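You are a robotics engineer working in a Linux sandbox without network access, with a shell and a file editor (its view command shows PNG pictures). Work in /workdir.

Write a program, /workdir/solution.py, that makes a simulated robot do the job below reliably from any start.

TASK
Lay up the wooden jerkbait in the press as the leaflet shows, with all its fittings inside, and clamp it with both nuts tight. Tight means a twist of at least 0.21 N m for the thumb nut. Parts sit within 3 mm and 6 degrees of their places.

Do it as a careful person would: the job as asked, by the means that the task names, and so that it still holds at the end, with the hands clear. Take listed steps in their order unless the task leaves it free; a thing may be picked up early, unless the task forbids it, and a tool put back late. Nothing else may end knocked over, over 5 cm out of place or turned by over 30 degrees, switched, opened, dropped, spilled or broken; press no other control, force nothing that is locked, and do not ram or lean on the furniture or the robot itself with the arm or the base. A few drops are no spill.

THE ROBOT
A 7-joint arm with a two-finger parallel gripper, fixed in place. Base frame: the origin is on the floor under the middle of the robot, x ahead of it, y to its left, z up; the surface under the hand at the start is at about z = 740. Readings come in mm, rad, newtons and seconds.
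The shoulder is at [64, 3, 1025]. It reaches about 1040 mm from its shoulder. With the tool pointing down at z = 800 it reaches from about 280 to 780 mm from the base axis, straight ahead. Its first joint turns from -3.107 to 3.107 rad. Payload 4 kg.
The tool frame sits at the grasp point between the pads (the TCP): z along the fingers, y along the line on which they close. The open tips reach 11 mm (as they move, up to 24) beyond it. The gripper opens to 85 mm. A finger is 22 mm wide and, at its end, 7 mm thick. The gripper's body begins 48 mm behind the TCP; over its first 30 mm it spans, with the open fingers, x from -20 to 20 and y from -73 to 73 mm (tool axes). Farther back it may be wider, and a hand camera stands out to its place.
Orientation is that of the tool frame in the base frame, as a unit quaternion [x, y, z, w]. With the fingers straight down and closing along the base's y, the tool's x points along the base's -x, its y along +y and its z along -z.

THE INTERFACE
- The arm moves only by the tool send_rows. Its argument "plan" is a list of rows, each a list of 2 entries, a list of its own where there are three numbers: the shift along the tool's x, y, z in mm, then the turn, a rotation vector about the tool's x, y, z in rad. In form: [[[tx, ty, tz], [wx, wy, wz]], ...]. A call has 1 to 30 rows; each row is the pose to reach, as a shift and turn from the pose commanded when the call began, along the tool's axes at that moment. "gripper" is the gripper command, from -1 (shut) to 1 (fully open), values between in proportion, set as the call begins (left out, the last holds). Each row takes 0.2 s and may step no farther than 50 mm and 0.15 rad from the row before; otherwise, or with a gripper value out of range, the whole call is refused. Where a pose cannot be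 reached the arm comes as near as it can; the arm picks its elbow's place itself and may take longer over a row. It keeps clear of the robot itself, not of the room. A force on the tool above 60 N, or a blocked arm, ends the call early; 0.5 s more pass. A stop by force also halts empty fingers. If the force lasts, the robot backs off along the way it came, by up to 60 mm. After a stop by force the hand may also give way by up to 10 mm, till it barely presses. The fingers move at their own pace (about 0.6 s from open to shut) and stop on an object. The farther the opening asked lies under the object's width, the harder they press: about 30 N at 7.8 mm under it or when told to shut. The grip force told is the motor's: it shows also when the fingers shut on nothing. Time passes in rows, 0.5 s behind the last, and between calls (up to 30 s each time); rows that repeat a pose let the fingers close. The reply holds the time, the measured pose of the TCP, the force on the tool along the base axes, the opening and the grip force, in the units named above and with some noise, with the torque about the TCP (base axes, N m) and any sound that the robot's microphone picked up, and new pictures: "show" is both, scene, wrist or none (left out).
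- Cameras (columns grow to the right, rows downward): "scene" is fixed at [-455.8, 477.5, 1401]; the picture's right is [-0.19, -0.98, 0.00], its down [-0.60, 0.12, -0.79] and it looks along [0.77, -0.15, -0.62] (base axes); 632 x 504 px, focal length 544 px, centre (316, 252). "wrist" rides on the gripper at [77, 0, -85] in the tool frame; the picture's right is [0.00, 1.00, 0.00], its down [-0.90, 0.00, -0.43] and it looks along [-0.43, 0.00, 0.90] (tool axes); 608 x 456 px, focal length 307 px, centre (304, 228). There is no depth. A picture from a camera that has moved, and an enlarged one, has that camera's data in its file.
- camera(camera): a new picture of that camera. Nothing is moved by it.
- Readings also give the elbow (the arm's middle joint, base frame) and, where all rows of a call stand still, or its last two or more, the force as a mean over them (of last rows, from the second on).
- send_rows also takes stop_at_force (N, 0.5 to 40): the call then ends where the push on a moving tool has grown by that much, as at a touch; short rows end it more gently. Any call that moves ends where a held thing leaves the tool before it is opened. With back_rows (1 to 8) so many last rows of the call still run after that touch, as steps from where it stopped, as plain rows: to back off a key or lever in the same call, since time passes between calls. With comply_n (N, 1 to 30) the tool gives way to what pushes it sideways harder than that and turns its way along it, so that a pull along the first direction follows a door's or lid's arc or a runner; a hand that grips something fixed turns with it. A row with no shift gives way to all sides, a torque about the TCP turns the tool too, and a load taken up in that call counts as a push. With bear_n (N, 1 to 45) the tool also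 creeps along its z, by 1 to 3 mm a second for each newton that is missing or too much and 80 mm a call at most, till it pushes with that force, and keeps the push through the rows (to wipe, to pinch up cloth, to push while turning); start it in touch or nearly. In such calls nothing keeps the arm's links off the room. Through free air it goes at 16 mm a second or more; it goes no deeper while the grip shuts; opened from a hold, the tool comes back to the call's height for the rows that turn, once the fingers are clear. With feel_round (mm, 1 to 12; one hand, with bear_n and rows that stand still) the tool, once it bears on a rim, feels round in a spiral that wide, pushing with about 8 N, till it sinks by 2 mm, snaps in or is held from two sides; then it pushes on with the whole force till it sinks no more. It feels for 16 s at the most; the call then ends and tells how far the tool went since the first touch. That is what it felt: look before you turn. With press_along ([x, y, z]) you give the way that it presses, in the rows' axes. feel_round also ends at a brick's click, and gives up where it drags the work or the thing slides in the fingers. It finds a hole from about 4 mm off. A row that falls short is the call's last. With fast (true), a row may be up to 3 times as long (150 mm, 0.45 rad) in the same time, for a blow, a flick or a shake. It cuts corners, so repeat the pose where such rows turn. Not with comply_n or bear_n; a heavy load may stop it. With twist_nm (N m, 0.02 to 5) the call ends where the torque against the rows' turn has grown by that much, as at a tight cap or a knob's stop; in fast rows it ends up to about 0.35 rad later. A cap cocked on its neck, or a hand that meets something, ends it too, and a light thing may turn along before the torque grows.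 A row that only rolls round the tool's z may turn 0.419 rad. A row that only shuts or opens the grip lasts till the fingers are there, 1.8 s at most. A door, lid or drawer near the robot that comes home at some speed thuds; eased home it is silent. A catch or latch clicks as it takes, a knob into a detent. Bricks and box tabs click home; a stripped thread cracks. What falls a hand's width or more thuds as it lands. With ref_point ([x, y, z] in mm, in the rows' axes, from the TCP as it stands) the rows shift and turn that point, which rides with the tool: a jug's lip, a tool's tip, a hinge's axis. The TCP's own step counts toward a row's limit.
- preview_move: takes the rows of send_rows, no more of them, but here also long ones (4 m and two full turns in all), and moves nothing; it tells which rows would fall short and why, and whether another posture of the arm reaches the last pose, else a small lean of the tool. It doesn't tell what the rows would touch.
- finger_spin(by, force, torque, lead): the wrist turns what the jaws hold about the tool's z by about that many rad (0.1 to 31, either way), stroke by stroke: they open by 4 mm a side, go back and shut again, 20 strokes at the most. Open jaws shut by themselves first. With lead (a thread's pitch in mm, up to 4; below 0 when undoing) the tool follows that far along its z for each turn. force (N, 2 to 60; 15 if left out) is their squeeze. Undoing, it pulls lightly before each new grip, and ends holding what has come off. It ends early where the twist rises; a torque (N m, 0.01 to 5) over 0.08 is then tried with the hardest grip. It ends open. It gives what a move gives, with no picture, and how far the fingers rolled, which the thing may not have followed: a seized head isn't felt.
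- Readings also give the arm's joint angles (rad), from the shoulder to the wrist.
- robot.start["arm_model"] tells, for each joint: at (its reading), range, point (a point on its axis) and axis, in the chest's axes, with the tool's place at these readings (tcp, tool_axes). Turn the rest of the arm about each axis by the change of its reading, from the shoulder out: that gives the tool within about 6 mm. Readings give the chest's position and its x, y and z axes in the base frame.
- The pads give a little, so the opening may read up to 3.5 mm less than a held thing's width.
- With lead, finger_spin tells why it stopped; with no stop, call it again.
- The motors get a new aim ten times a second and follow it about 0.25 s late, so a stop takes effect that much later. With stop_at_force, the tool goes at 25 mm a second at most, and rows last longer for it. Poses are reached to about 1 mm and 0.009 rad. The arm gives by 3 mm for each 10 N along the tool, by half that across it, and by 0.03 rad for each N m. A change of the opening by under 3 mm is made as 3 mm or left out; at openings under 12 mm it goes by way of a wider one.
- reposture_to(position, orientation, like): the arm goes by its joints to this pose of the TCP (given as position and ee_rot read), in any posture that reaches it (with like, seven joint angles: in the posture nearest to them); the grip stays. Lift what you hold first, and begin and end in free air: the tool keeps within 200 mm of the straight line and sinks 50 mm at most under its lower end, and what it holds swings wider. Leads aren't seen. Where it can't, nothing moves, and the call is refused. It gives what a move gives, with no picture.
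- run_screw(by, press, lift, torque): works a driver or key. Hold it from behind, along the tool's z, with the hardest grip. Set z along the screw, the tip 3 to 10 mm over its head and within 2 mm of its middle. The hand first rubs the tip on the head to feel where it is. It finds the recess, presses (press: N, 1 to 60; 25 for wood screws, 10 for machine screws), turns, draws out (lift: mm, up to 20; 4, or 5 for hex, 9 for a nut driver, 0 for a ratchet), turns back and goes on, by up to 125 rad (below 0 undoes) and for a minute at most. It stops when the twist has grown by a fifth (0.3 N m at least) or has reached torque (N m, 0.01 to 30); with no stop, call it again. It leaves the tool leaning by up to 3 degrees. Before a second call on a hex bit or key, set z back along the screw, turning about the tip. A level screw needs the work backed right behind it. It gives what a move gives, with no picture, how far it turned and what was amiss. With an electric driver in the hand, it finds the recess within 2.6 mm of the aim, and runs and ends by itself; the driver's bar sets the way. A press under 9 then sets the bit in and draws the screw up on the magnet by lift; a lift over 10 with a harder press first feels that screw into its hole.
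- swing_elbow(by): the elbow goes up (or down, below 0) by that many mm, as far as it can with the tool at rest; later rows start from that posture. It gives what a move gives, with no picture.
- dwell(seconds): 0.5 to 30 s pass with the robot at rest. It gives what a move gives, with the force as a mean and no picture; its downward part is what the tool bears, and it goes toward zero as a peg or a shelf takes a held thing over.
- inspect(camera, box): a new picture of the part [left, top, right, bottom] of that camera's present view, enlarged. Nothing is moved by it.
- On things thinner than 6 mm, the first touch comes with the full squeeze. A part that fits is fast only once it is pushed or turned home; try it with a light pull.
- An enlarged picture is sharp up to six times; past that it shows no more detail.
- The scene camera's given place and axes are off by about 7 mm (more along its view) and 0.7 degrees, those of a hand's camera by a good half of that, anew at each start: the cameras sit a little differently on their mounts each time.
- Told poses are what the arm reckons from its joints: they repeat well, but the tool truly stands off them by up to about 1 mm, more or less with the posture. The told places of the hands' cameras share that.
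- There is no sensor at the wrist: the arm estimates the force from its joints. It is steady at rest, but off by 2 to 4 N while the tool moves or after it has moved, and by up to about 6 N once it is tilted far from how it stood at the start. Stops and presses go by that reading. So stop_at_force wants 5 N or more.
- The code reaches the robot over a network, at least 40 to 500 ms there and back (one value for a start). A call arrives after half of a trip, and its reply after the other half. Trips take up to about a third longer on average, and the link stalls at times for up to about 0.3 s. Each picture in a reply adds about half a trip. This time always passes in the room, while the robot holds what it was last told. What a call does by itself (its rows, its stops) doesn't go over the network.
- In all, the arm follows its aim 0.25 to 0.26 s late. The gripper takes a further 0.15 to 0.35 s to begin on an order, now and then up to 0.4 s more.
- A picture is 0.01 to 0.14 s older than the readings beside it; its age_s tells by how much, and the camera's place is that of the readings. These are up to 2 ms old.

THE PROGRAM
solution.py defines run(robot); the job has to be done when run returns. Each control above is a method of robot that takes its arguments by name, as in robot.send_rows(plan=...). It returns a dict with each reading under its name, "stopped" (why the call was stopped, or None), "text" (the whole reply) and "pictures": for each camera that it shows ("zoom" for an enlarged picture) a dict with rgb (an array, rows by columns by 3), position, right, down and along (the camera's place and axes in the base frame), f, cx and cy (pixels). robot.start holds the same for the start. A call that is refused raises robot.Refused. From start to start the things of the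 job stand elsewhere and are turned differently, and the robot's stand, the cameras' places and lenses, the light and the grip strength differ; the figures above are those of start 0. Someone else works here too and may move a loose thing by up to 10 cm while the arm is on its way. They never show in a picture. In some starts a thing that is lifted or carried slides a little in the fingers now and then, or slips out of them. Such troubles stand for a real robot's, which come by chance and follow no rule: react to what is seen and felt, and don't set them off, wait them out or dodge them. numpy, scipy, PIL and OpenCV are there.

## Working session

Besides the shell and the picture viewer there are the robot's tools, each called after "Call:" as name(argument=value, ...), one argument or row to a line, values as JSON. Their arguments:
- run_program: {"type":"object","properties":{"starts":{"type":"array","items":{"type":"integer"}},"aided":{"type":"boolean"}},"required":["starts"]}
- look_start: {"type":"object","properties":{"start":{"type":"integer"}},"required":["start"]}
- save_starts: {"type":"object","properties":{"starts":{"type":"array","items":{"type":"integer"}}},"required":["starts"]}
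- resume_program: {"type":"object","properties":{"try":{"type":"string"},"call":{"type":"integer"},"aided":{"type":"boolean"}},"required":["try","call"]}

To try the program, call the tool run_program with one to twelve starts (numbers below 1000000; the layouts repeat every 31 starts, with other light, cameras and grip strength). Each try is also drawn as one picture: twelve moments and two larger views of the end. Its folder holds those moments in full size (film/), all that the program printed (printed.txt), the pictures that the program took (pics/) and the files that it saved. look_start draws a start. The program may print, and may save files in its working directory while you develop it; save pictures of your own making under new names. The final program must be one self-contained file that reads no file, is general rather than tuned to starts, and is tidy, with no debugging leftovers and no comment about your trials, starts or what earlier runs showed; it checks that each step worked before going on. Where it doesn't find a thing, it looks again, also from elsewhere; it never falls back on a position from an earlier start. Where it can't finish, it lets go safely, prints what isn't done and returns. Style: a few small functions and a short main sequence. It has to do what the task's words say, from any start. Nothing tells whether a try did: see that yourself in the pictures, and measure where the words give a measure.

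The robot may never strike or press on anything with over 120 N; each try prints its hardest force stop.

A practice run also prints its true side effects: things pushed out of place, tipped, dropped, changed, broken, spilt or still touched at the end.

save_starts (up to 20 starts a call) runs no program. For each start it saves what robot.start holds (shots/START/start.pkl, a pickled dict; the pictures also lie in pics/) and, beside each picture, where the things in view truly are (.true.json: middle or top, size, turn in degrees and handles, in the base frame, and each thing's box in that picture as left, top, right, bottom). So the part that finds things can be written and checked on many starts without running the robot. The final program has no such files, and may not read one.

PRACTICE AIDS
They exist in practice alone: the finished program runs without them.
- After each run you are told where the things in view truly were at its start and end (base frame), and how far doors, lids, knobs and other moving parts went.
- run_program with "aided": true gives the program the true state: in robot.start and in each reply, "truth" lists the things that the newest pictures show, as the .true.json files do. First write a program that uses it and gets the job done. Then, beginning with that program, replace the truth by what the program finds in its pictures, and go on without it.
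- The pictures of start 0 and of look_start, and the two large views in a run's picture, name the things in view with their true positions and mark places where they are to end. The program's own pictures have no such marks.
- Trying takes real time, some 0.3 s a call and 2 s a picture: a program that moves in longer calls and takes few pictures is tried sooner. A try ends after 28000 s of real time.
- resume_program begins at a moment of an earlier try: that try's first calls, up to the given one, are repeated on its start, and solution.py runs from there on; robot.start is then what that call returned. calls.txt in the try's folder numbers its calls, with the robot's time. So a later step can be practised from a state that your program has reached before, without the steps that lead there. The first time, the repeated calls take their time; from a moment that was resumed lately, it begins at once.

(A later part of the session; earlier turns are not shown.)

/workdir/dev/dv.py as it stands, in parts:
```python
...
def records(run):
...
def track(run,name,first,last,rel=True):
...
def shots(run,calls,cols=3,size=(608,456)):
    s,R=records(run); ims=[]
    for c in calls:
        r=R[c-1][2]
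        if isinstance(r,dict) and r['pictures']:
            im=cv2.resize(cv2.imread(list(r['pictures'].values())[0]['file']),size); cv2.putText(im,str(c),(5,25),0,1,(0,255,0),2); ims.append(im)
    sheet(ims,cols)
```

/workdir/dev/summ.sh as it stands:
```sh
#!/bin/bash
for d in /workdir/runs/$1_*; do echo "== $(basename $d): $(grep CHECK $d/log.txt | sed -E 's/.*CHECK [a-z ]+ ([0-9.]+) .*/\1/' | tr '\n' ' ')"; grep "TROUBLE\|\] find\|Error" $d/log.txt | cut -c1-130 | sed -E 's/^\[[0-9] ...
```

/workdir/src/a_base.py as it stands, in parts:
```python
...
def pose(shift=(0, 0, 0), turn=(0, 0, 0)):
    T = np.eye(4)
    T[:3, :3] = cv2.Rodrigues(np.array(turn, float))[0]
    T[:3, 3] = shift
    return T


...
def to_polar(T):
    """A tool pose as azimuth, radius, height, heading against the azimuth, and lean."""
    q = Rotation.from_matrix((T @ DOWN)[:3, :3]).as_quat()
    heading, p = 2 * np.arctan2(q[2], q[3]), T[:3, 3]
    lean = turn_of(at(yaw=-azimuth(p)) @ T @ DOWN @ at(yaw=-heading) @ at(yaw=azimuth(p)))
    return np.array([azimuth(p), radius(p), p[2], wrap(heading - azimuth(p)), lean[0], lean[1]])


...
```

```bash
cd /workdir && dev/summ.sh 018; grep -n "" runs/018_start50/log.txt | sed -n '38,100p' | cut -c1-170 | grep -v "confirm.*shift \[ *-\?0\.[0-9]* *-\?0\.[0-9]* *-\?0\."; cd dev; python3 -c "
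from dv import *
track('018_start50','medium',109,135)
"
```

```text
== 018_start32: 0.86 0.51 0.26 0.49 0.16 0.49 0.31 0.41 1.14 1.09 0.93 0.63 
== 018_start34: 0.76 0.91 0.4 0.29 0.42 0.46 0.36 0.4 1.82 0.55 0.95 0.7 
== 018_start36: 0.96 0.84 0.61 0.38 0.47 0.47 0.35 0.28 1.11 1.96 0.41 0.6 
[267] TROUBLE the fingers don't get down beside the tail dowel
[282] TROUBLE stopped in row 3: the held thing left the tool; the commanded pose is now the measured one
[284] find tail dowel [591.5 193.8 785.3]
[394] TROUBLE the head nut is not where I expected it
[396] find head nut [638.16 186.01 749.79]
[419] TROUBLE the head nut is not where I expected it
[421] find head nut [638.13 186.78 750.41]
== 018_start37: 1.0 1.39 0.2 0.17 0.63 0.44 0.3 0.32 0.79 0.91 0.77 0.53 
== 018_start38: 0.6 0.75 0.34 0.61 0.33 0.52 0.49 0.73 1.16 1.12 0.62 0.8 
== 018_start39: 0.8 5.55 1.2 0.52 0.18 0.15 0.3 0.25 0.51 0.79 3.03 0.78 0.91 
[109] TROUBLE the wire harness does not sit in its place
TROUBLE I can't get at the wire harness
[111] find wire harness [367.58 457.28 772.48]
TROUBLE I can't get at the wire harness
[132] find wire harness [367.63 457.25 771.92]
[158] TROUBLE the fingers have missed the wire harness
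TROUBLE I can't get at the wire harness
[166] find wire harness [366.23 458.7  771.96]
[286] TROUBLE stopped in row 10: the held thing left the tool; the commanded pose is now the measured one
[287] find rattle [415.  383.  881.7]
[342] TROUBLE I can't find the rattle
[343] find rattle [415.  383.  881.7]
== 018_start41: 1.04 0.71 0.14 0.28 0.41 0.21 0.26 0.61 1.05 0.95 0.84 0.53 
[452] TROUBLE the tail nut is not where I expected it
[454] find tail nut [500.16 213.92 749.36]
== 018_start42: 1.21 0.71 0.35 0.62 0.5 0.22 0.45 0.36 0.94 0.54 0.55 0.49 
== 018_start49: 0.42 0.86 0.19 0.69 0.21 0.23 0.67 0.18 0.67 0.77 0.67 0.62 
[117] TROUBLE the medium weight is not where I expected it
[119] find medium weight [583.24 204.61 759.5 ]
== 018_start50: 1.45 1.18 
[123] TROUBLE stopped in row 3: the held thing left the tool; the commanded pose is now the measured one
[124] find medium weight [606.3 211.2 880.3]
[153] TROUBLE the arm fell short
[156] find medium weight [531.9 294.1 892.1]
[181] TROUBLE the fingers don't get down beside the medium weight
[194] TROUBLE the fingers don't get down beside the medium weight
[207] TROUBLE the fingers don't get down beside the medium weight
[220] TROUBLE the fingers don't get down beside the medium weight
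[233] TROUBLE the fingers don't get down beside the medium weight
[246] TROUBLE the fingers don't get down beside the medium weight
38:[101]   host grooved half 0.83 0.74 shift [-0.08  0.01  0.08] at [380.96 323.69 771.96] tilt 0.0
39:[103]   feel None short -0.4 [0.7, -0.9, -0.2]
40:[109]   host grooved half 0.86 0.82 shift [0.31 0.1  0.29] at [381.27 323.79 772.25] tilt 0.0
41:[109]   confirm wire harness 0.54 shift [ 0.03  0.36 -6.53] at [380.85 324.47 769.43] tilt 0.0
42:[109] CHECK wire harness 1.18 [ 0.72 -0.33 -0.82]
43:[109] pick medium weight [  0.33 610.31 784.32  -0.85   0.01  -0.01] grasp [ 0.    0.   24.05] 0.0 [ 0.38  0.36 -0.26  2.17  0.1   0.33  0.1 ]
44:[114]   confirm medium weight 0.8 shift [-0.2   0.34 -1.63] at [637.76 196.92 758.65] tilt 0.0
46:[119]   feel None short 0.01 [0.0, 0.1, 1.7]
47:[120]   width 11.5 29.6
48:[122] place medium weight [  0.7  479.1  806.33   0.02   0.    -0.  ]
49:[123] TROUBLE stopped in row 3: the held thing left the tool; the commanded pose is now the measured one
50:[124] find medium weight [606.3 211.2 880.3]
51:[139] found medium weight 0.51 [588.42 177.55 753.84] 1.57
52:[139] pick medium weight [  0.32 568.91 774.49  -0.39   0.18   0.43] grasp [-20.61   0.01  12.49] 1.1 [ 0.32  0.1  -0.05  1.96  0.01  0.67 -0.01]
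53:[144]   confirm medium weight 0.76 shift [0.1  0.28 1.43] at [588.53 177.83 755.27] tilt 1.568
55:[149]   feel None short 0.42 [-0.4, 0.2, 1.1]
56:[150]   width 11.3 29.7
57:[152] place medium weight [  0.74 489.67 794.58  -2.12  -0.94   0.57]
58:[153] TROUBLE the arm fell short
59:[156] find medium weight [531.9 294.1 892.1]
60:[171] found medium weight 0.6 [504.67 198.39 743.81] 1.56
61:[171] pick medium weight [  0.39 472.43 761.4    0.74   0.52  -0.58] grasp [-17.73   0.05  19.22] 0.8 [ 0.52  0.03 -0.03  2.03 -0.01  0.66  0.02]
62:[176]   confirm medium weight 0.67 shift [-0.41  1.55  2.74] at [504.26 199.95 746.55] tilt 1.568
64:[181]   feel stop short 3.03 [1.8, 0.9, 1.5]
65:[181] TROUBLE the fingers don't get down beside the medium weight
66:[183] pick medium weight [  0.4  472.65 764.26   0.72   0.51  -0.58] grasp [-17.72  -0.02  19.21] 0.8 [-0.81  0.86 -0.9   2.24 -1.14  0.12  2.44]
69:[194]   feel stop short 5.45 [0.5, -0.8, 1.6]
70:[194] TROUBLE the fingers don't get down beside the medium weight
71:[196] pick medium weight [  0.4  472.45 763.46   0.72   0.52  -0.59] grasp [-17.73  -0.02  19.22] 0.8 [-0.12  0.53 -0.14  2.18 -1.24  0.48 -0.87]
74:[207]   feel None short 2.19 [-0.6, -4.6, 5.4]
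75:[207] TROUBLE the fingers don't get down beside the medium weight
76:[210] pick medium weight [  0.4  476.12 766.17  -2.42   0.37  -0.43] grasp [-19.12  -0.02  14.28] 1.0 [ 0.31  0.32 -0.    1.56  0.    1.27 -0.  ]
77:[215]   confirm medium weight 0.72 shift [-0.08  0.24 -1.02] at [504.2  199.59 746.01] tilt 1.569
79:[220]   feel stop short 5.37 [1.1, -0.8, 1.7]
80:[220] TROUBLE the fingers don't get down beside the medium weight
81:[222] pick medium weight [  0.4  472.36 763.85   0.73   0.51  -0.58] grasp [-17.7   -0.02  19.19] 0.8 [-0.02  0.52 -0.01  2.17 -1.25  0.54 -0.88]
84:[233]   feel stop short 3.25 [2.5, 0.4, 2.9]
85:[233] TROUBLE the fingers don't get down beside the medium weight
86:[236] pick medium weight [  0.4  476.17 765.47  -2.42   0.38  -0.43] grasp [-19.14  -0.02  14.29] 1.0 [ 0.28  0.32 -0.03  1.56  0.01  1.26 -0.  ]
89:[246]   feel stop short 4.35 [0.0, -1.1, 1.8]
90:[246] TROUBLE the fingers don't get down beside the medium weight
110 [394.6 245.  870.3] w 20.9 F [0.5, 0.3, 2.1]  [([639.0, 197.0, 759.0], 175.0, 0, [749.0, 769.0])]
111 [591.8 146.8 858.6] w 20.9 F [-0.3, 0.2, -0.1]  "
113 [657.5 260.3 860.3] w 20.9 F [-1.6, -1.3, 1.2]  "
115 [637.9 196.8 857.8] w 20.9 F [-0.3, 0.5, 0.7]  "
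116 [637.1 196.5 801.1] w 20.9 F [0.8, 0.3, -0.2]  "
118 [637.2 196.4 801.2] w 20.9 F [0.8, 0.4, -0.2]  "
119 [637.5 196.5 782.8] w 20.9 F [0.0, 0.1, 1.7]  "
120 [637.6 196.5 783. ] w 11.5 F [0.1, 0.4, 1.9]  [([638.0, 197.0, 759.0], 175.0, 0, [749.0, 769.0])]
121 [638.2 196.9 798. ] w 11.5 F [-1.7, 0.8, 0.1]  [([639.0, 197.0, 774.0], 175.0, 0, [764.0, 784.0])]
122 [637.5 197.2 858.5] w 11.5 F [-1.1, 0.3, -1.1]  [([638.0, 198.0, 834.0], 175.0, 0, [824.0, 844.0])]
123 [606.3 211.2 880.3] w 0.0 F [0.5, 2.0, 0.8] stopped in row 3: the held thing left the too [([589.0, 186.0, 755.0], 86.0, 90, [747.0, 762.0])]
124 [606.5 211.1 880.5] w 13.9 F [0.5, 1.8, 0.9]  [([589.0, 179.0, 755.0], 86.0, 90, [747.0, 763.0])]
125 [ 583.7  152.6 1015.3] w 13.9 F [2.7, 1.6, 0.4]  "
130 [ 549.9  239.5 1015. ] w 13.9 F [2.4, 0.8, 0.9]  "
135 [ 475.7  160.8 1014.4] w 13.9 F [1.7, 1.2, 1.0]  "
```

```bash
cd /workdir/dev; python3 -c "
from dv import *
s,R=records('018_start50')
print([j['range'] for j in s['arm_model']['joints']] if isinstance(s['arm_model'],dict) and 'joints' in s['arm_model'] else s['arm_model'])
for c in list(range(149,158)):
    r=R[c-1][2]
    if isinstance(r,str): print(c,r); continue
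    if 'joint angles' in r: print(c,R[c-1][0],len(R[c-1][1].get('plan',[])),np.array(r['joint angles']),to_polar(pose(r['position'],Rotation.from_quat(r['ee_rot']).as_rotvec())),r['grip_width'],[l[:200] for l in r['text'].split('\n') if 'reach' in l or 'stopped' in l])
track('018_start50','thumb',150,200)
" | cut -c1-330 | grep -v '"$'; python3 -c "
from dv import *
shots('018_start50',[141,143,146,173,175,178],3)"
```

```text
{'at': [-0.35709, 0.40579, -1.08926, 1.4961, 0.36059, 1.45892, 2.40314], 'range': [[-3.05433, 3.05433], [-2.19911, 2.19911], [-3.05433, 3.05433], [0.03491, 2.53073], [-3.05433, 3.05433], [-2.04204, 2.04204], [-3.05433, 3.05433]], 'point': [[60.0, 0.0, -128.4], [58.1, -5.0, 0.0], [133.7, -40.0, 193.3], [207.7, -64.5, 388.8], [356
149 send_rows 7 [ 0.25  1.27  0.03  0.61 -0.17  1.71 -0.29] [  0.32 569.22 776.4   -0.39   0.17   0.43] 20.9 []
150 send_rows 1 [ 0.25  1.27  0.03  0.61 -0.17  1.71 -0.29] [  0.32 569.28 776.4   -0.39   0.17   0.43] 11.3 []
151 send_rows 5 [ 0.25  1.25  0.03  0.6  -0.17  1.74 -0.29] [  0.32 569.72 791.1   -0.39   0.17   0.43] 11.3 []
152 send_rows 4 [ 0.23  1.31  0.03  0.29 -0.17  2.   -0.32] [  0.3  586.98 850.4   -0.36   0.17   0.44] 11.3 []
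153 send_rows 20 [ 0.82  1.29  0.53  0.38 -0.07  2.06 -1.33] [  0.56 558.14 880.6   -1.36  -0.45   0.52] 11.3 ['out of reach, approached as far as the arm can: row 11 (row 11: joint 6 at its end (1 is at the shoulder); short by 7.0 mm and 0.052 rad)']
154 send_rows 4 [ 0.81  1.26  0.46  0.4   0.    2.06 -1.35] [  0.56 556.04 892.1   -1.36  -0.45   0.51] 11.3 ['out of reach, approached as far as the arm can: row 2 (row 2: joint 6 at its end (1 is at the shoulder); short by 6.0 mm and 0.0 rad)']
155 send_rows 1 [ 0.82  1.26  0.46  0.4   0.    2.05 -1.35] [  0.56 556.04 891.2   -1.36  -0.45   0.51] 16.1 []
156 reposture_to 0 [ 0.55  0.32 -0.    1.56  0.    1.26  0.  ] [   0.56  430.2  1020.1     0.      0.      0.  ] 16.1 []
157 send_rows 5 [ 0.49  0.25  0.03  1.76 -0.    0.71  0.  ] [   0.47  515.68 1015.4    -0.     -0.01   -0.42] 16.1 []
150 [600.9 177.5 776.4] w 11.3 F [-0.5, 0.2, 0.8]  [([589.0, 232.0, 753.0], -7.0, 59, [731.0, 774.0]), ([683.0, 155.0, 757.0], 41.0, 0, [749.0, 766.0])]Traceback (most recent call last):
  File "<string>", line 3, in <module>
    shots('018_start50',[141,143,146,173,175,178],3)
    ~~~~~^^^^^^^^^^^^^^^^^^^^^^^^^^^^^^^^^^^^^^^^^^^
  File "/workdir/dev/dv.py", line 99, in shots
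    sheet(ims,cols)
    ~~~~~^^^^^^^^^^
  File "/workdir/dev/dv.py", line 31, in sheet
    h=max(i.shape[0] for i in ims); w=max(i.shape[1] for i in ims)
ValueError: max() iterable argument is empty
```

View /workdir/dev/t1.png

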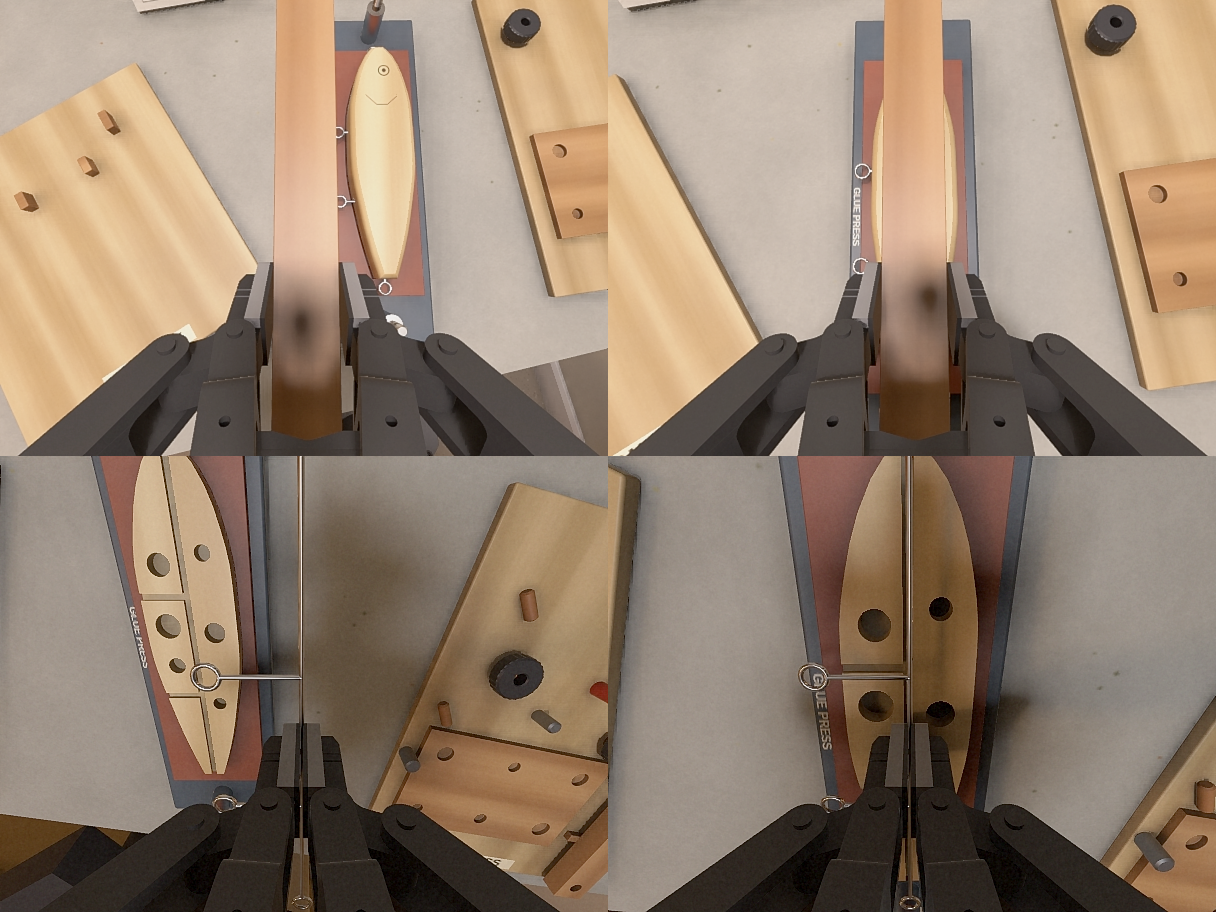

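```bash
cd /workdir/dev; python3 -c "
from dv import *
shots('018_start50',[142,144,147,174,176,179],3)"; grep -n "" ../runs/018_start39/log.txt | sed -n '30,75p' | cut -c1-170; python3 -c "
from dv import *
track('018_start39','harness',90,106)
"
```

```text
30:[80] pick wire harness [  1.3  724.98 781.89   1.12  -0.05  -0.09] grasp [ 2.   -2.03 20.24] 0.1 [ 0.86  0.49  0.06  1.89 -0.17  0.47  0.3 ]
31:[85]   confirm wire harness 0.63 shift [ 0.24  0.69 -0.78] at [252.74 702.46 760.87] tilt 0.001
32:[88]   confirm wire harness 0.62 shift [ 0.13 -0.   -0.05] at [252.87 702.46 760.82] tilt 0.001
33:[90]   feel None short 0.15 [-1.1, -1.2, -0.1]
34:[91]   width 2.0 17.7
35:[93] place wire harness [  0.98 548.09 795.05   0.21  -0.     0.  ]
36:[97]   host grooved half 0.7 0.68 shift [ 0.43 -0.33 -0.84] at [367.16 456.81 771.71] tilt 0.001
37:[98]   in hand 0.15 0.54 moved [ 0.48 -0.05 -0.03] [71.94 -0.19  3.28]
38:[101]   in hand 0.15 0.57 moved [-0.27 -0.09  0.12] [-25.99  -0.07   0.45]
39:[101]   host grooved half 0.67 0.58 shift [-0.06  0.16 -0.08] at [367.11 456.97 771.63] tilt 0.001
40:[103]   feel None short 0.16 [-1.5, -0.8, -1.1]
41:[109]   host grooved half 0.76 0.74 shift [-1.52  0.64  0.28] at [365.59 457.61 771.91] tilt 0.0
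42:[109]   confirm wire harness 0.8 shift [ 0.12 -0.05 -3.34] at [367.58 457.28 772.48] tilt 0.091
43:[109] CHECK wire harness 5.55 [-0.44  1.97  2.57]
44:[109] TROUBLE the wire harness does not sit in its place
45:[110] TROUBLE I can't get at the wire harness
46:[111] find wire harness [367.58 457.28 772.48]
47:[126] found wire harness 0.71 [367.36 456.74 772.72] 0.11
48:[126] pick wire harness [  0.96 502.18 793.69   0.25  -0.01   0.01] grasp [50.    2.03 20.24] 0.1 [ 0.97  0.02  0.    2.05 -0.01  0.65  0.01]
49:[131]   confirm wire harness 0.63 shift [ 0.27  0.51 -0.8 ] at [367.63 457.25 771.92] tilt 0.102
50:[131] TROUBLE I can't get at the wire harness
51:[132] find wire harness [367.63 457.25 771.92]
52:[147] found wire harness 0.57 [367.4  457.04 772.97] 0.1
53:[147] pick wire harness [  0.96 502.5  793.91   0.25  -0.     0.01] grasp [50.    2.03 20.24] 0.1 [ 0.93  0.02 -0.04  2.04 -0.    0.66  0.01]
54:[152]   confirm wire harness 0.65 shift [0.09 0.62 0.21] at [367.49 457.66 773.18] tilt 0.101
55:[155]   confirm wire harness 0.65 shift [ 0.05  0.16 -0.12] at [367.54 457.82 773.06] tilt 0.102
56:[157]   feel None short 2.88 [-2.3, -1.6, 3.0]
57:[158]   width 0.0 13.7
58:[158] TROUBLE the fingers have missed the wire harness
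59:[160] pick wire harness [  0.96 503.09 793.71   0.25  -0.     0.01] grasp [50.    2.03 20.24] 0.1 [ 0.96  0.73 -0.03  1.37  0.03  1.04  0.21]
60:[165]   confirm wire harness 0.52 shift [-1.3   0.87 -1.11] at [366.23 458.7  771.96] tilt 0.0
61:[165] TROUBLE I can't get at the wire harness
62:[166] find wire harness [366.23 458.7  771.96]
63:[181] found wire harness 0.51 [364.71 458.1  769.46] 0.01
64:[185]   host grooved half 0.75 0.72 shift [-0.01  0.59 -0.08] at [365.58 458.2  771.82] tilt 0.001
65:[185]   confirm wire harness 0.77 shift [-0.79  0.36 -0.13] at [364.79 458.56 769.69] tilt 0.001
66:[185] CHECK wire harness 1.2 [-0.04 -0.86 -0.13]
67:[185] pick medium weight [  0.36 607.16 785.24   0.42  -0.01  -0.  ] grasp [-0.    0.   24.05] 0.0 [ 0.74  0.5  -0.11  1.88  0.02  0.46  0.14]
68:[190]   confirm medium weight 0.74 shift [ 0.61 -0.11 -1.83] at [628.03 216.26 759.36] tilt 0.0
69:[193]   confirm medium weight 0.71 shift [-0.08  0.07 -0.18] at [627.95 216.33 759.18] tilt 0.0
70:[195]   feel None short 0.17 [-0.7, -0.8, 1.3]
71:[196]   width 11.6 24.1
72:[198] place medium weight [  1.02 594.07 806.02  -0.1   -0.     0.  ]
73:[202]   host grooved half 0.88 0.84 shift [-0.39  0.26  0.67] at [365.19 458.47 772.49] tilt 0.0
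74:[203]   in hand 0.15 0.67 moved [-0.14 -0.04 -0.42] [-0.21 -0.97 -0.  ]
75:[206]   in hand 0.15 0.63 moved [-0.05  0.03  0.13] [-0.35  9.21  0.04]
90 [253.2 699.1 781.2] w 14.0 F [-1.1, -1.2, -0.1]  [([242.0, 690.0, 762.0], -41.0, 0, [761.0, 763.0])]
91 [253.3 699.1 781.3] w 2.0 F [-0.6, -1.6, 0.6]  [([241.0, 690.0, 762.0], -42.0, 1, [761.0, 764.0])]
92 [253.  699.9 796.3] w 2.0 F [-2.7, -2.1, -1.2]  [([241.0, 690.0, 777.0], -42.0, 2, [775.0, 778.0])]
93 [247.9 693.5 855.8] w 2.0 F [-0.7, -0.4, -1.6]  [([236.0, 684.0, 836.0], -42.0, 2, [834.0, 838.0])]
94 [300.3 465.3 870.5] w 2.0 F [-3.0, -0.9, 0.6]  [([286.0, 474.0, 852.0], -112.0, 3, [850.0, 854.0])]
96 [421.2 416.6 869.7] w 2.0 F [-1.4, -1.3, -1.9]  [([407.0, 426.0, 851.0], -112.0, 2, [849.0, 853.0])]
99 [364.6 454.6 819.2] w 2.0 F [-1.8, -3.3, -1.1]  [([352.0, 463.0, 799.0], -112.0, 2, [797.0, 801.0])]
100 [364.8 454.7 801.1] w 2.0 F [-2.7, -1.5, 2.1]  [([352.0, 463.0, 782.0], -112.0, 2, [779.0, 784.0])]
102 [364.9 454.6 797.5] w 2.0 F [-2.8, -2.7, 0.0]  [([352.0, 463.0, 778.0], -112.0, 1, [776.0, 779.0])]
103 [365.7 455.2 796.4] w 2.0 F [-1.5, -0.8, -1.1]  [([352.0, 464.0, 777.0], -112.0, 1, [775.0, 778.0])]
104 [365.7 455.3 796.8] w 12.8 F [-2.4, -1.4, -1.1]  [([352.0, 464.0, 771.0], -111.0, 6, [768.0, 775.0])]
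105 [362.1 456.6 871.2] w 12.8 F [-1.3, -0.9, 0.0]  "
106 [287.  454.4 870.5] w 12.8 F [-1.3, -1.4, -1.2]  "
```

View /workdir/dev/t1.png

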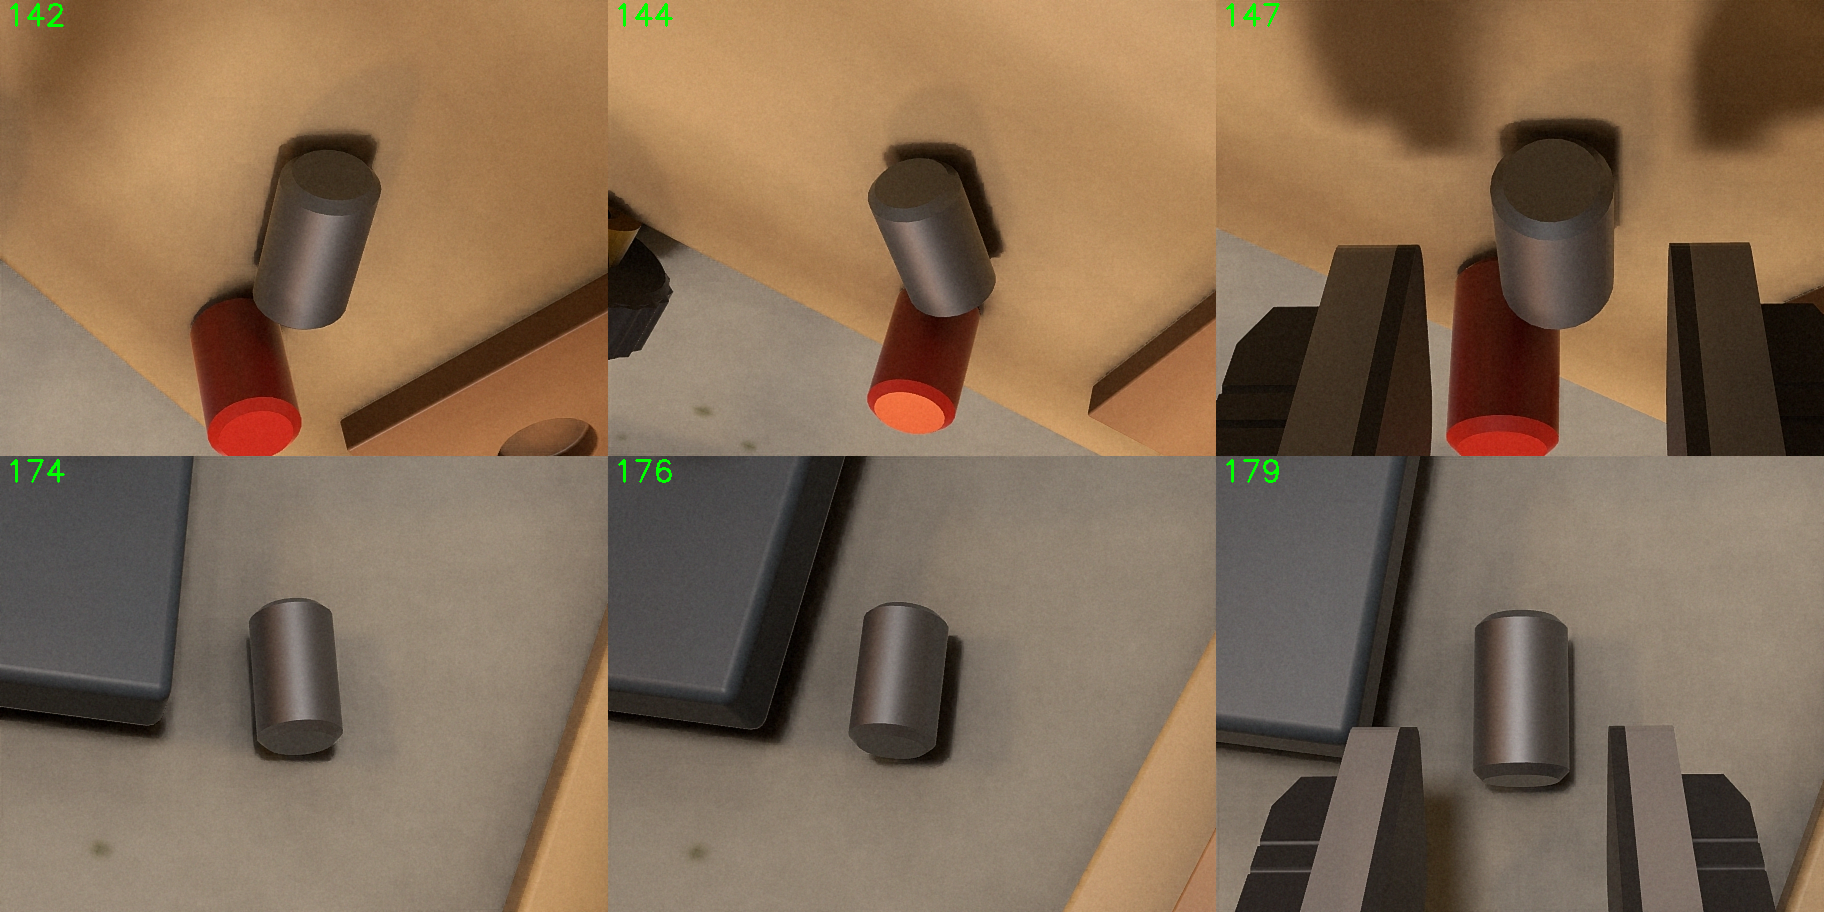

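```bash
cd /workdir/dev; grep "^\[\(25[5-9]\|2[6-9].\|30.\|31[0-9]\|38[6-9]\|39.\|4[0-4].\)\]" ../runs/018_start36/log.txt | cut -c1-150; python3 -c "
from dv import *
track('018_start36','dowel',266,284)
track('018_start36','thumb',388,440)
track('018_start39','rattle',284,360)
" | grep -v '"$' | cut -c1-250; grep "^\[\(28[5-9]\|3[0-7].\)\]" ../runs/018_start39/log.txt | cut -c1-150 | head; python3 -c "
from dv import *
shots('018_start36',[260,265,278,389,391,394,414,416,419],3,(532,399))"
```

```text
[256]   host grooved half 0.64 0.58 shift [-1.03  0.1   0.7 ] at [476.23 323.66 773.09] tilt 0.0
[256]   confirm head dowel 0.79 shift [-1.3  -0.37 -5.1 ] at [515.1  359.83 775.29] tilt 0.0
[256] CHECK head dowel 0.35 [ 0.28 -0.02  0.2 ]
[256] pick tail dowel [  0.35 567.64 773.69   0.98  -0.53   0.36] grasp [-19.79  -0.03  17.7 ] 0.9 [ 1.05  0.56  0.35  1.78 -0.29  0.55  0.12]
[261]   confirm tail dowel 0.77 shift [-1.07 -0.4   0.61] at [587.62 179.06 754.  ] tilt 1.568
[265]   confirm tail dowel 0.73 shift [0.11 0.24 0.25] at [587.73 179.31 754.25] tilt 1.567
[267]   feel stop short 7.7 [-1.8, -0.1, -0.2]
[267] TROUBLE the fingers don't get down beside the tail dowel
[269] pick tail dowel [  0.35 565.81 775.13   0.98  -0.48   0.32] grasp [-20.93  -0.    15.44] 1.0 [ 0.24  0.72  0.52  1.74 -1.11  1.06 -0.93]
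[275]   confirm tail dowel 0.71 shift [-0.11  0.07  0.05] at [587.62 179.38 754.3 ] tilt 1.567
[278]   confirm tail dowel 0.73 shift [-0.03 -0.02 -0.06] at [587.59 179.36 754.24] tilt 1.567
[280]   feel None short 0.97 [2.4, 1.8, 2.9]
[281]   width 7.3 27.9
[282] TROUBLE stopped in row 3: the held thing left the tool; the commanded pose is now the measured one
[284] find tail dowel [591.5 193.8 785.3]
[299] found tail dowel 0.54 [590.16 177.52 753.33] 1.56
[299] pick tail dowel [  0.33 570.58 774.61   0.39  -0.17   0.42] grasp [-21.1    0.03  12.74] 1.1 [ 0.76  0.04  0.44  2.02 -0.04  0.66  0.05]
[304]   confirm tail dowel 0.78 shift [-1.08  0.15  0.44] at [589.08 177.67 753.76] tilt 1.571
[307]   confirm tail dowel 0.71 shift [ 0.06 -0.01  0.1 ] at [589.13 177.66 753.86] tilt 1.569
[309]   feel None short 1.01 [1.5, -0.1, 3.2]
[310]   width 7.7 3.9
[312] place tail dowel [  0.57 495.9  796.88   1.71   1.09   0.16]
[316]   host grooved half 0.75 0.69 shift [ 0.67 -0.93 -0.66] at [476.91 322.73 772.43] tilt 0.001
[317]   in hand 0.15 0.69 moved [ 0.76  0.02 -0.21] [-0.57 -2.01 -1.14]
[386]   host press 0.37 0.33 shift [ 0.45  1.01 -1.22] at [476.58 324.89 772.04] tilt 0.0
[386]   confirm clamp bar 0.88 shift [ 0.05 -0.03 -0.57] at [476.91 323.89 789.61] tilt 0.001
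[386] CHECK clamp bar 1.96 [0.64 0.83 0.57]
[386] pick head nut [  0.31 607.6  778.36   0.07   0.02  -0.06] grasp [-0.   -0.   27.76] 0.0 [ 0.73  0.43  0.33  1.94 -0.4   0.53  0.53]
[391]   confirm head nut 0.66 shift [-1.67 -0.73 -0.87] at [638.16 186.01 749.79] tilt 0.001
[394]   confirm head nut 0.44 shift [-0.08  0.09  0.02] at [638.08 186.1  749.8 ] tilt 0.001
[394] TROUBLE the head nut is not where I expected it
[396] find head nut [638.16 186.01 749.79]
[411] found head nut 0.65 [639.32 186.36 749.77] 0.04
[411] pick head nut [  0.31 607.65 777.52  -0.05  -0.01  -0.03] grasp [-0.    0.   27.76] 0.0 [ 0.81  0.15  0.59  1.92 -0.18  0.69  0.18]
[416]   confirm head nut 0.68 shift [-1.19  0.42  0.64] at [638.13 186.78 750.41] tilt 0.0
[419]   confirm head nut 0.44 shift [ 0.06 -0.12  0.18] at [638.19 186.67 750.6 ] tilt 0.0
[419] TROUBLE the head nut is not where I expected it
[421] find head nut [638.13 186.78 750.41]
[436] found head nut 0.53 [639.11 186.6  749.8 ] 0.02
[436] pick head nut [  0.31 607.77 777.55  -0.05  -0.    -0.02] grasp [-0.    0.   27.76] 0.0 [ 0.83  0.15  0.6   1.92 -0.17  0.68  0.17]
[441]   confirm head nut 0.7 shift [-1.11 -0.29 -0.15] at [638.   186.31 749.65] tilt 0.0
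[444]   confirm head nut 0.51 shift [-0.   -0.02  0.18] at [638.   186.29 749.83] tilt 0.0
[446]   feel None short 0.21 [0.3, -0.7, 0.4]
[447]   width 28.7 28.9
[449] place head nut [  0.73 657.38 841.04  -0.01   0.     0.  ]
266 [581.8 157.1 787.2] w 16.8 F [-1.3, -0.3, 0.1]  [([515.0, 359.0, 774.0], -60.0, 180, [764.0, 784.0]), ([587.0, 179.0, 753.0], 166.0, 90, [748.0, 758.0])]
281 [592.  194.6 776.2] w 7.3 F [3.0, 1.6, 3.5]  [([515.0, 359.0, 774.0], -60.0, 180, [764.0, 784.0]), ([587.0, 178.0, 753.0], 123.0, 90, [749.0, 757.0])]
282 [591.5 193.8 785.3] w 0.0 F [1.6, 0.4, 0.2] stopped in row 3: the held thing left the too [([515.0, 359.0, 774.0], -60.0, 180, [764.0, 784.0]), ([589.0, 177.0, 753.0], -50.0, 90, [748.0, 758.0])]
388 [596.9 237.5 853.5] w 39.2 F [-0.3, -0.6, 0.0]  [([638.0, 186.0, 757.0], -46.0, 0, [749.0, 766.0]), ([690.0, 77.0, 757.0], -34.0, 0, [749.0, 766.0])]
284 [669.5 176.2 798.5] w 11.2 F [-2.3, -2.3, -0.9]  [([670.0, 175.0, 774.0], -139.0, 0, [764.0, 784.0])]
285 [669.2 175.9 858.6] w 11.2 F [-1.4, -0.5, -1.7]  [([670.0, 175.0, 834.0], -139.0, 0, [824.0, 844.0])]
286 [415.  383.  881.7] w 0.0 F [-0.7, -1.5, -1.8] stopped in row 10: the held thing left the to [([412.0, 363.0, 751.0], -153.0, 68, [741.0, 762.0])]
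287 [414.9 383.3 881.9] w 14.0 F [-1.1, -1.7, 0.1]  [([413.0, 363.0, 746.0], -97.0, 90, [739.0, 753.0])]
[285] place rattle [  0.96 561.36 807.1   -1.34  -0.     0.  ]
[286] TROUBLE stopped in row 10: the held thing left the tool; the commanded pose is now the measured one
[287] find rattle [415.  383.  881.7]
[342] TROUBLE I can't find the rattle
[343] find rattle [415.  383.  881.7]
[373] found rattle 0.47 [412.82 361.83 745.81] 1.55
[373] pick rattle [  0.78 514.45 764.71  -0.89   0.46   0.37] grasp [-19.17  -0.05  14.31] 1.0 [ 0.72 -0.01 -0.09  2.07 -0.02  0.66  0.02]
[378]   confirm rattle 0.8 shift [-0.55  1.46  0.27] at [412.27 363.29 746.08] tilt 1.565
```

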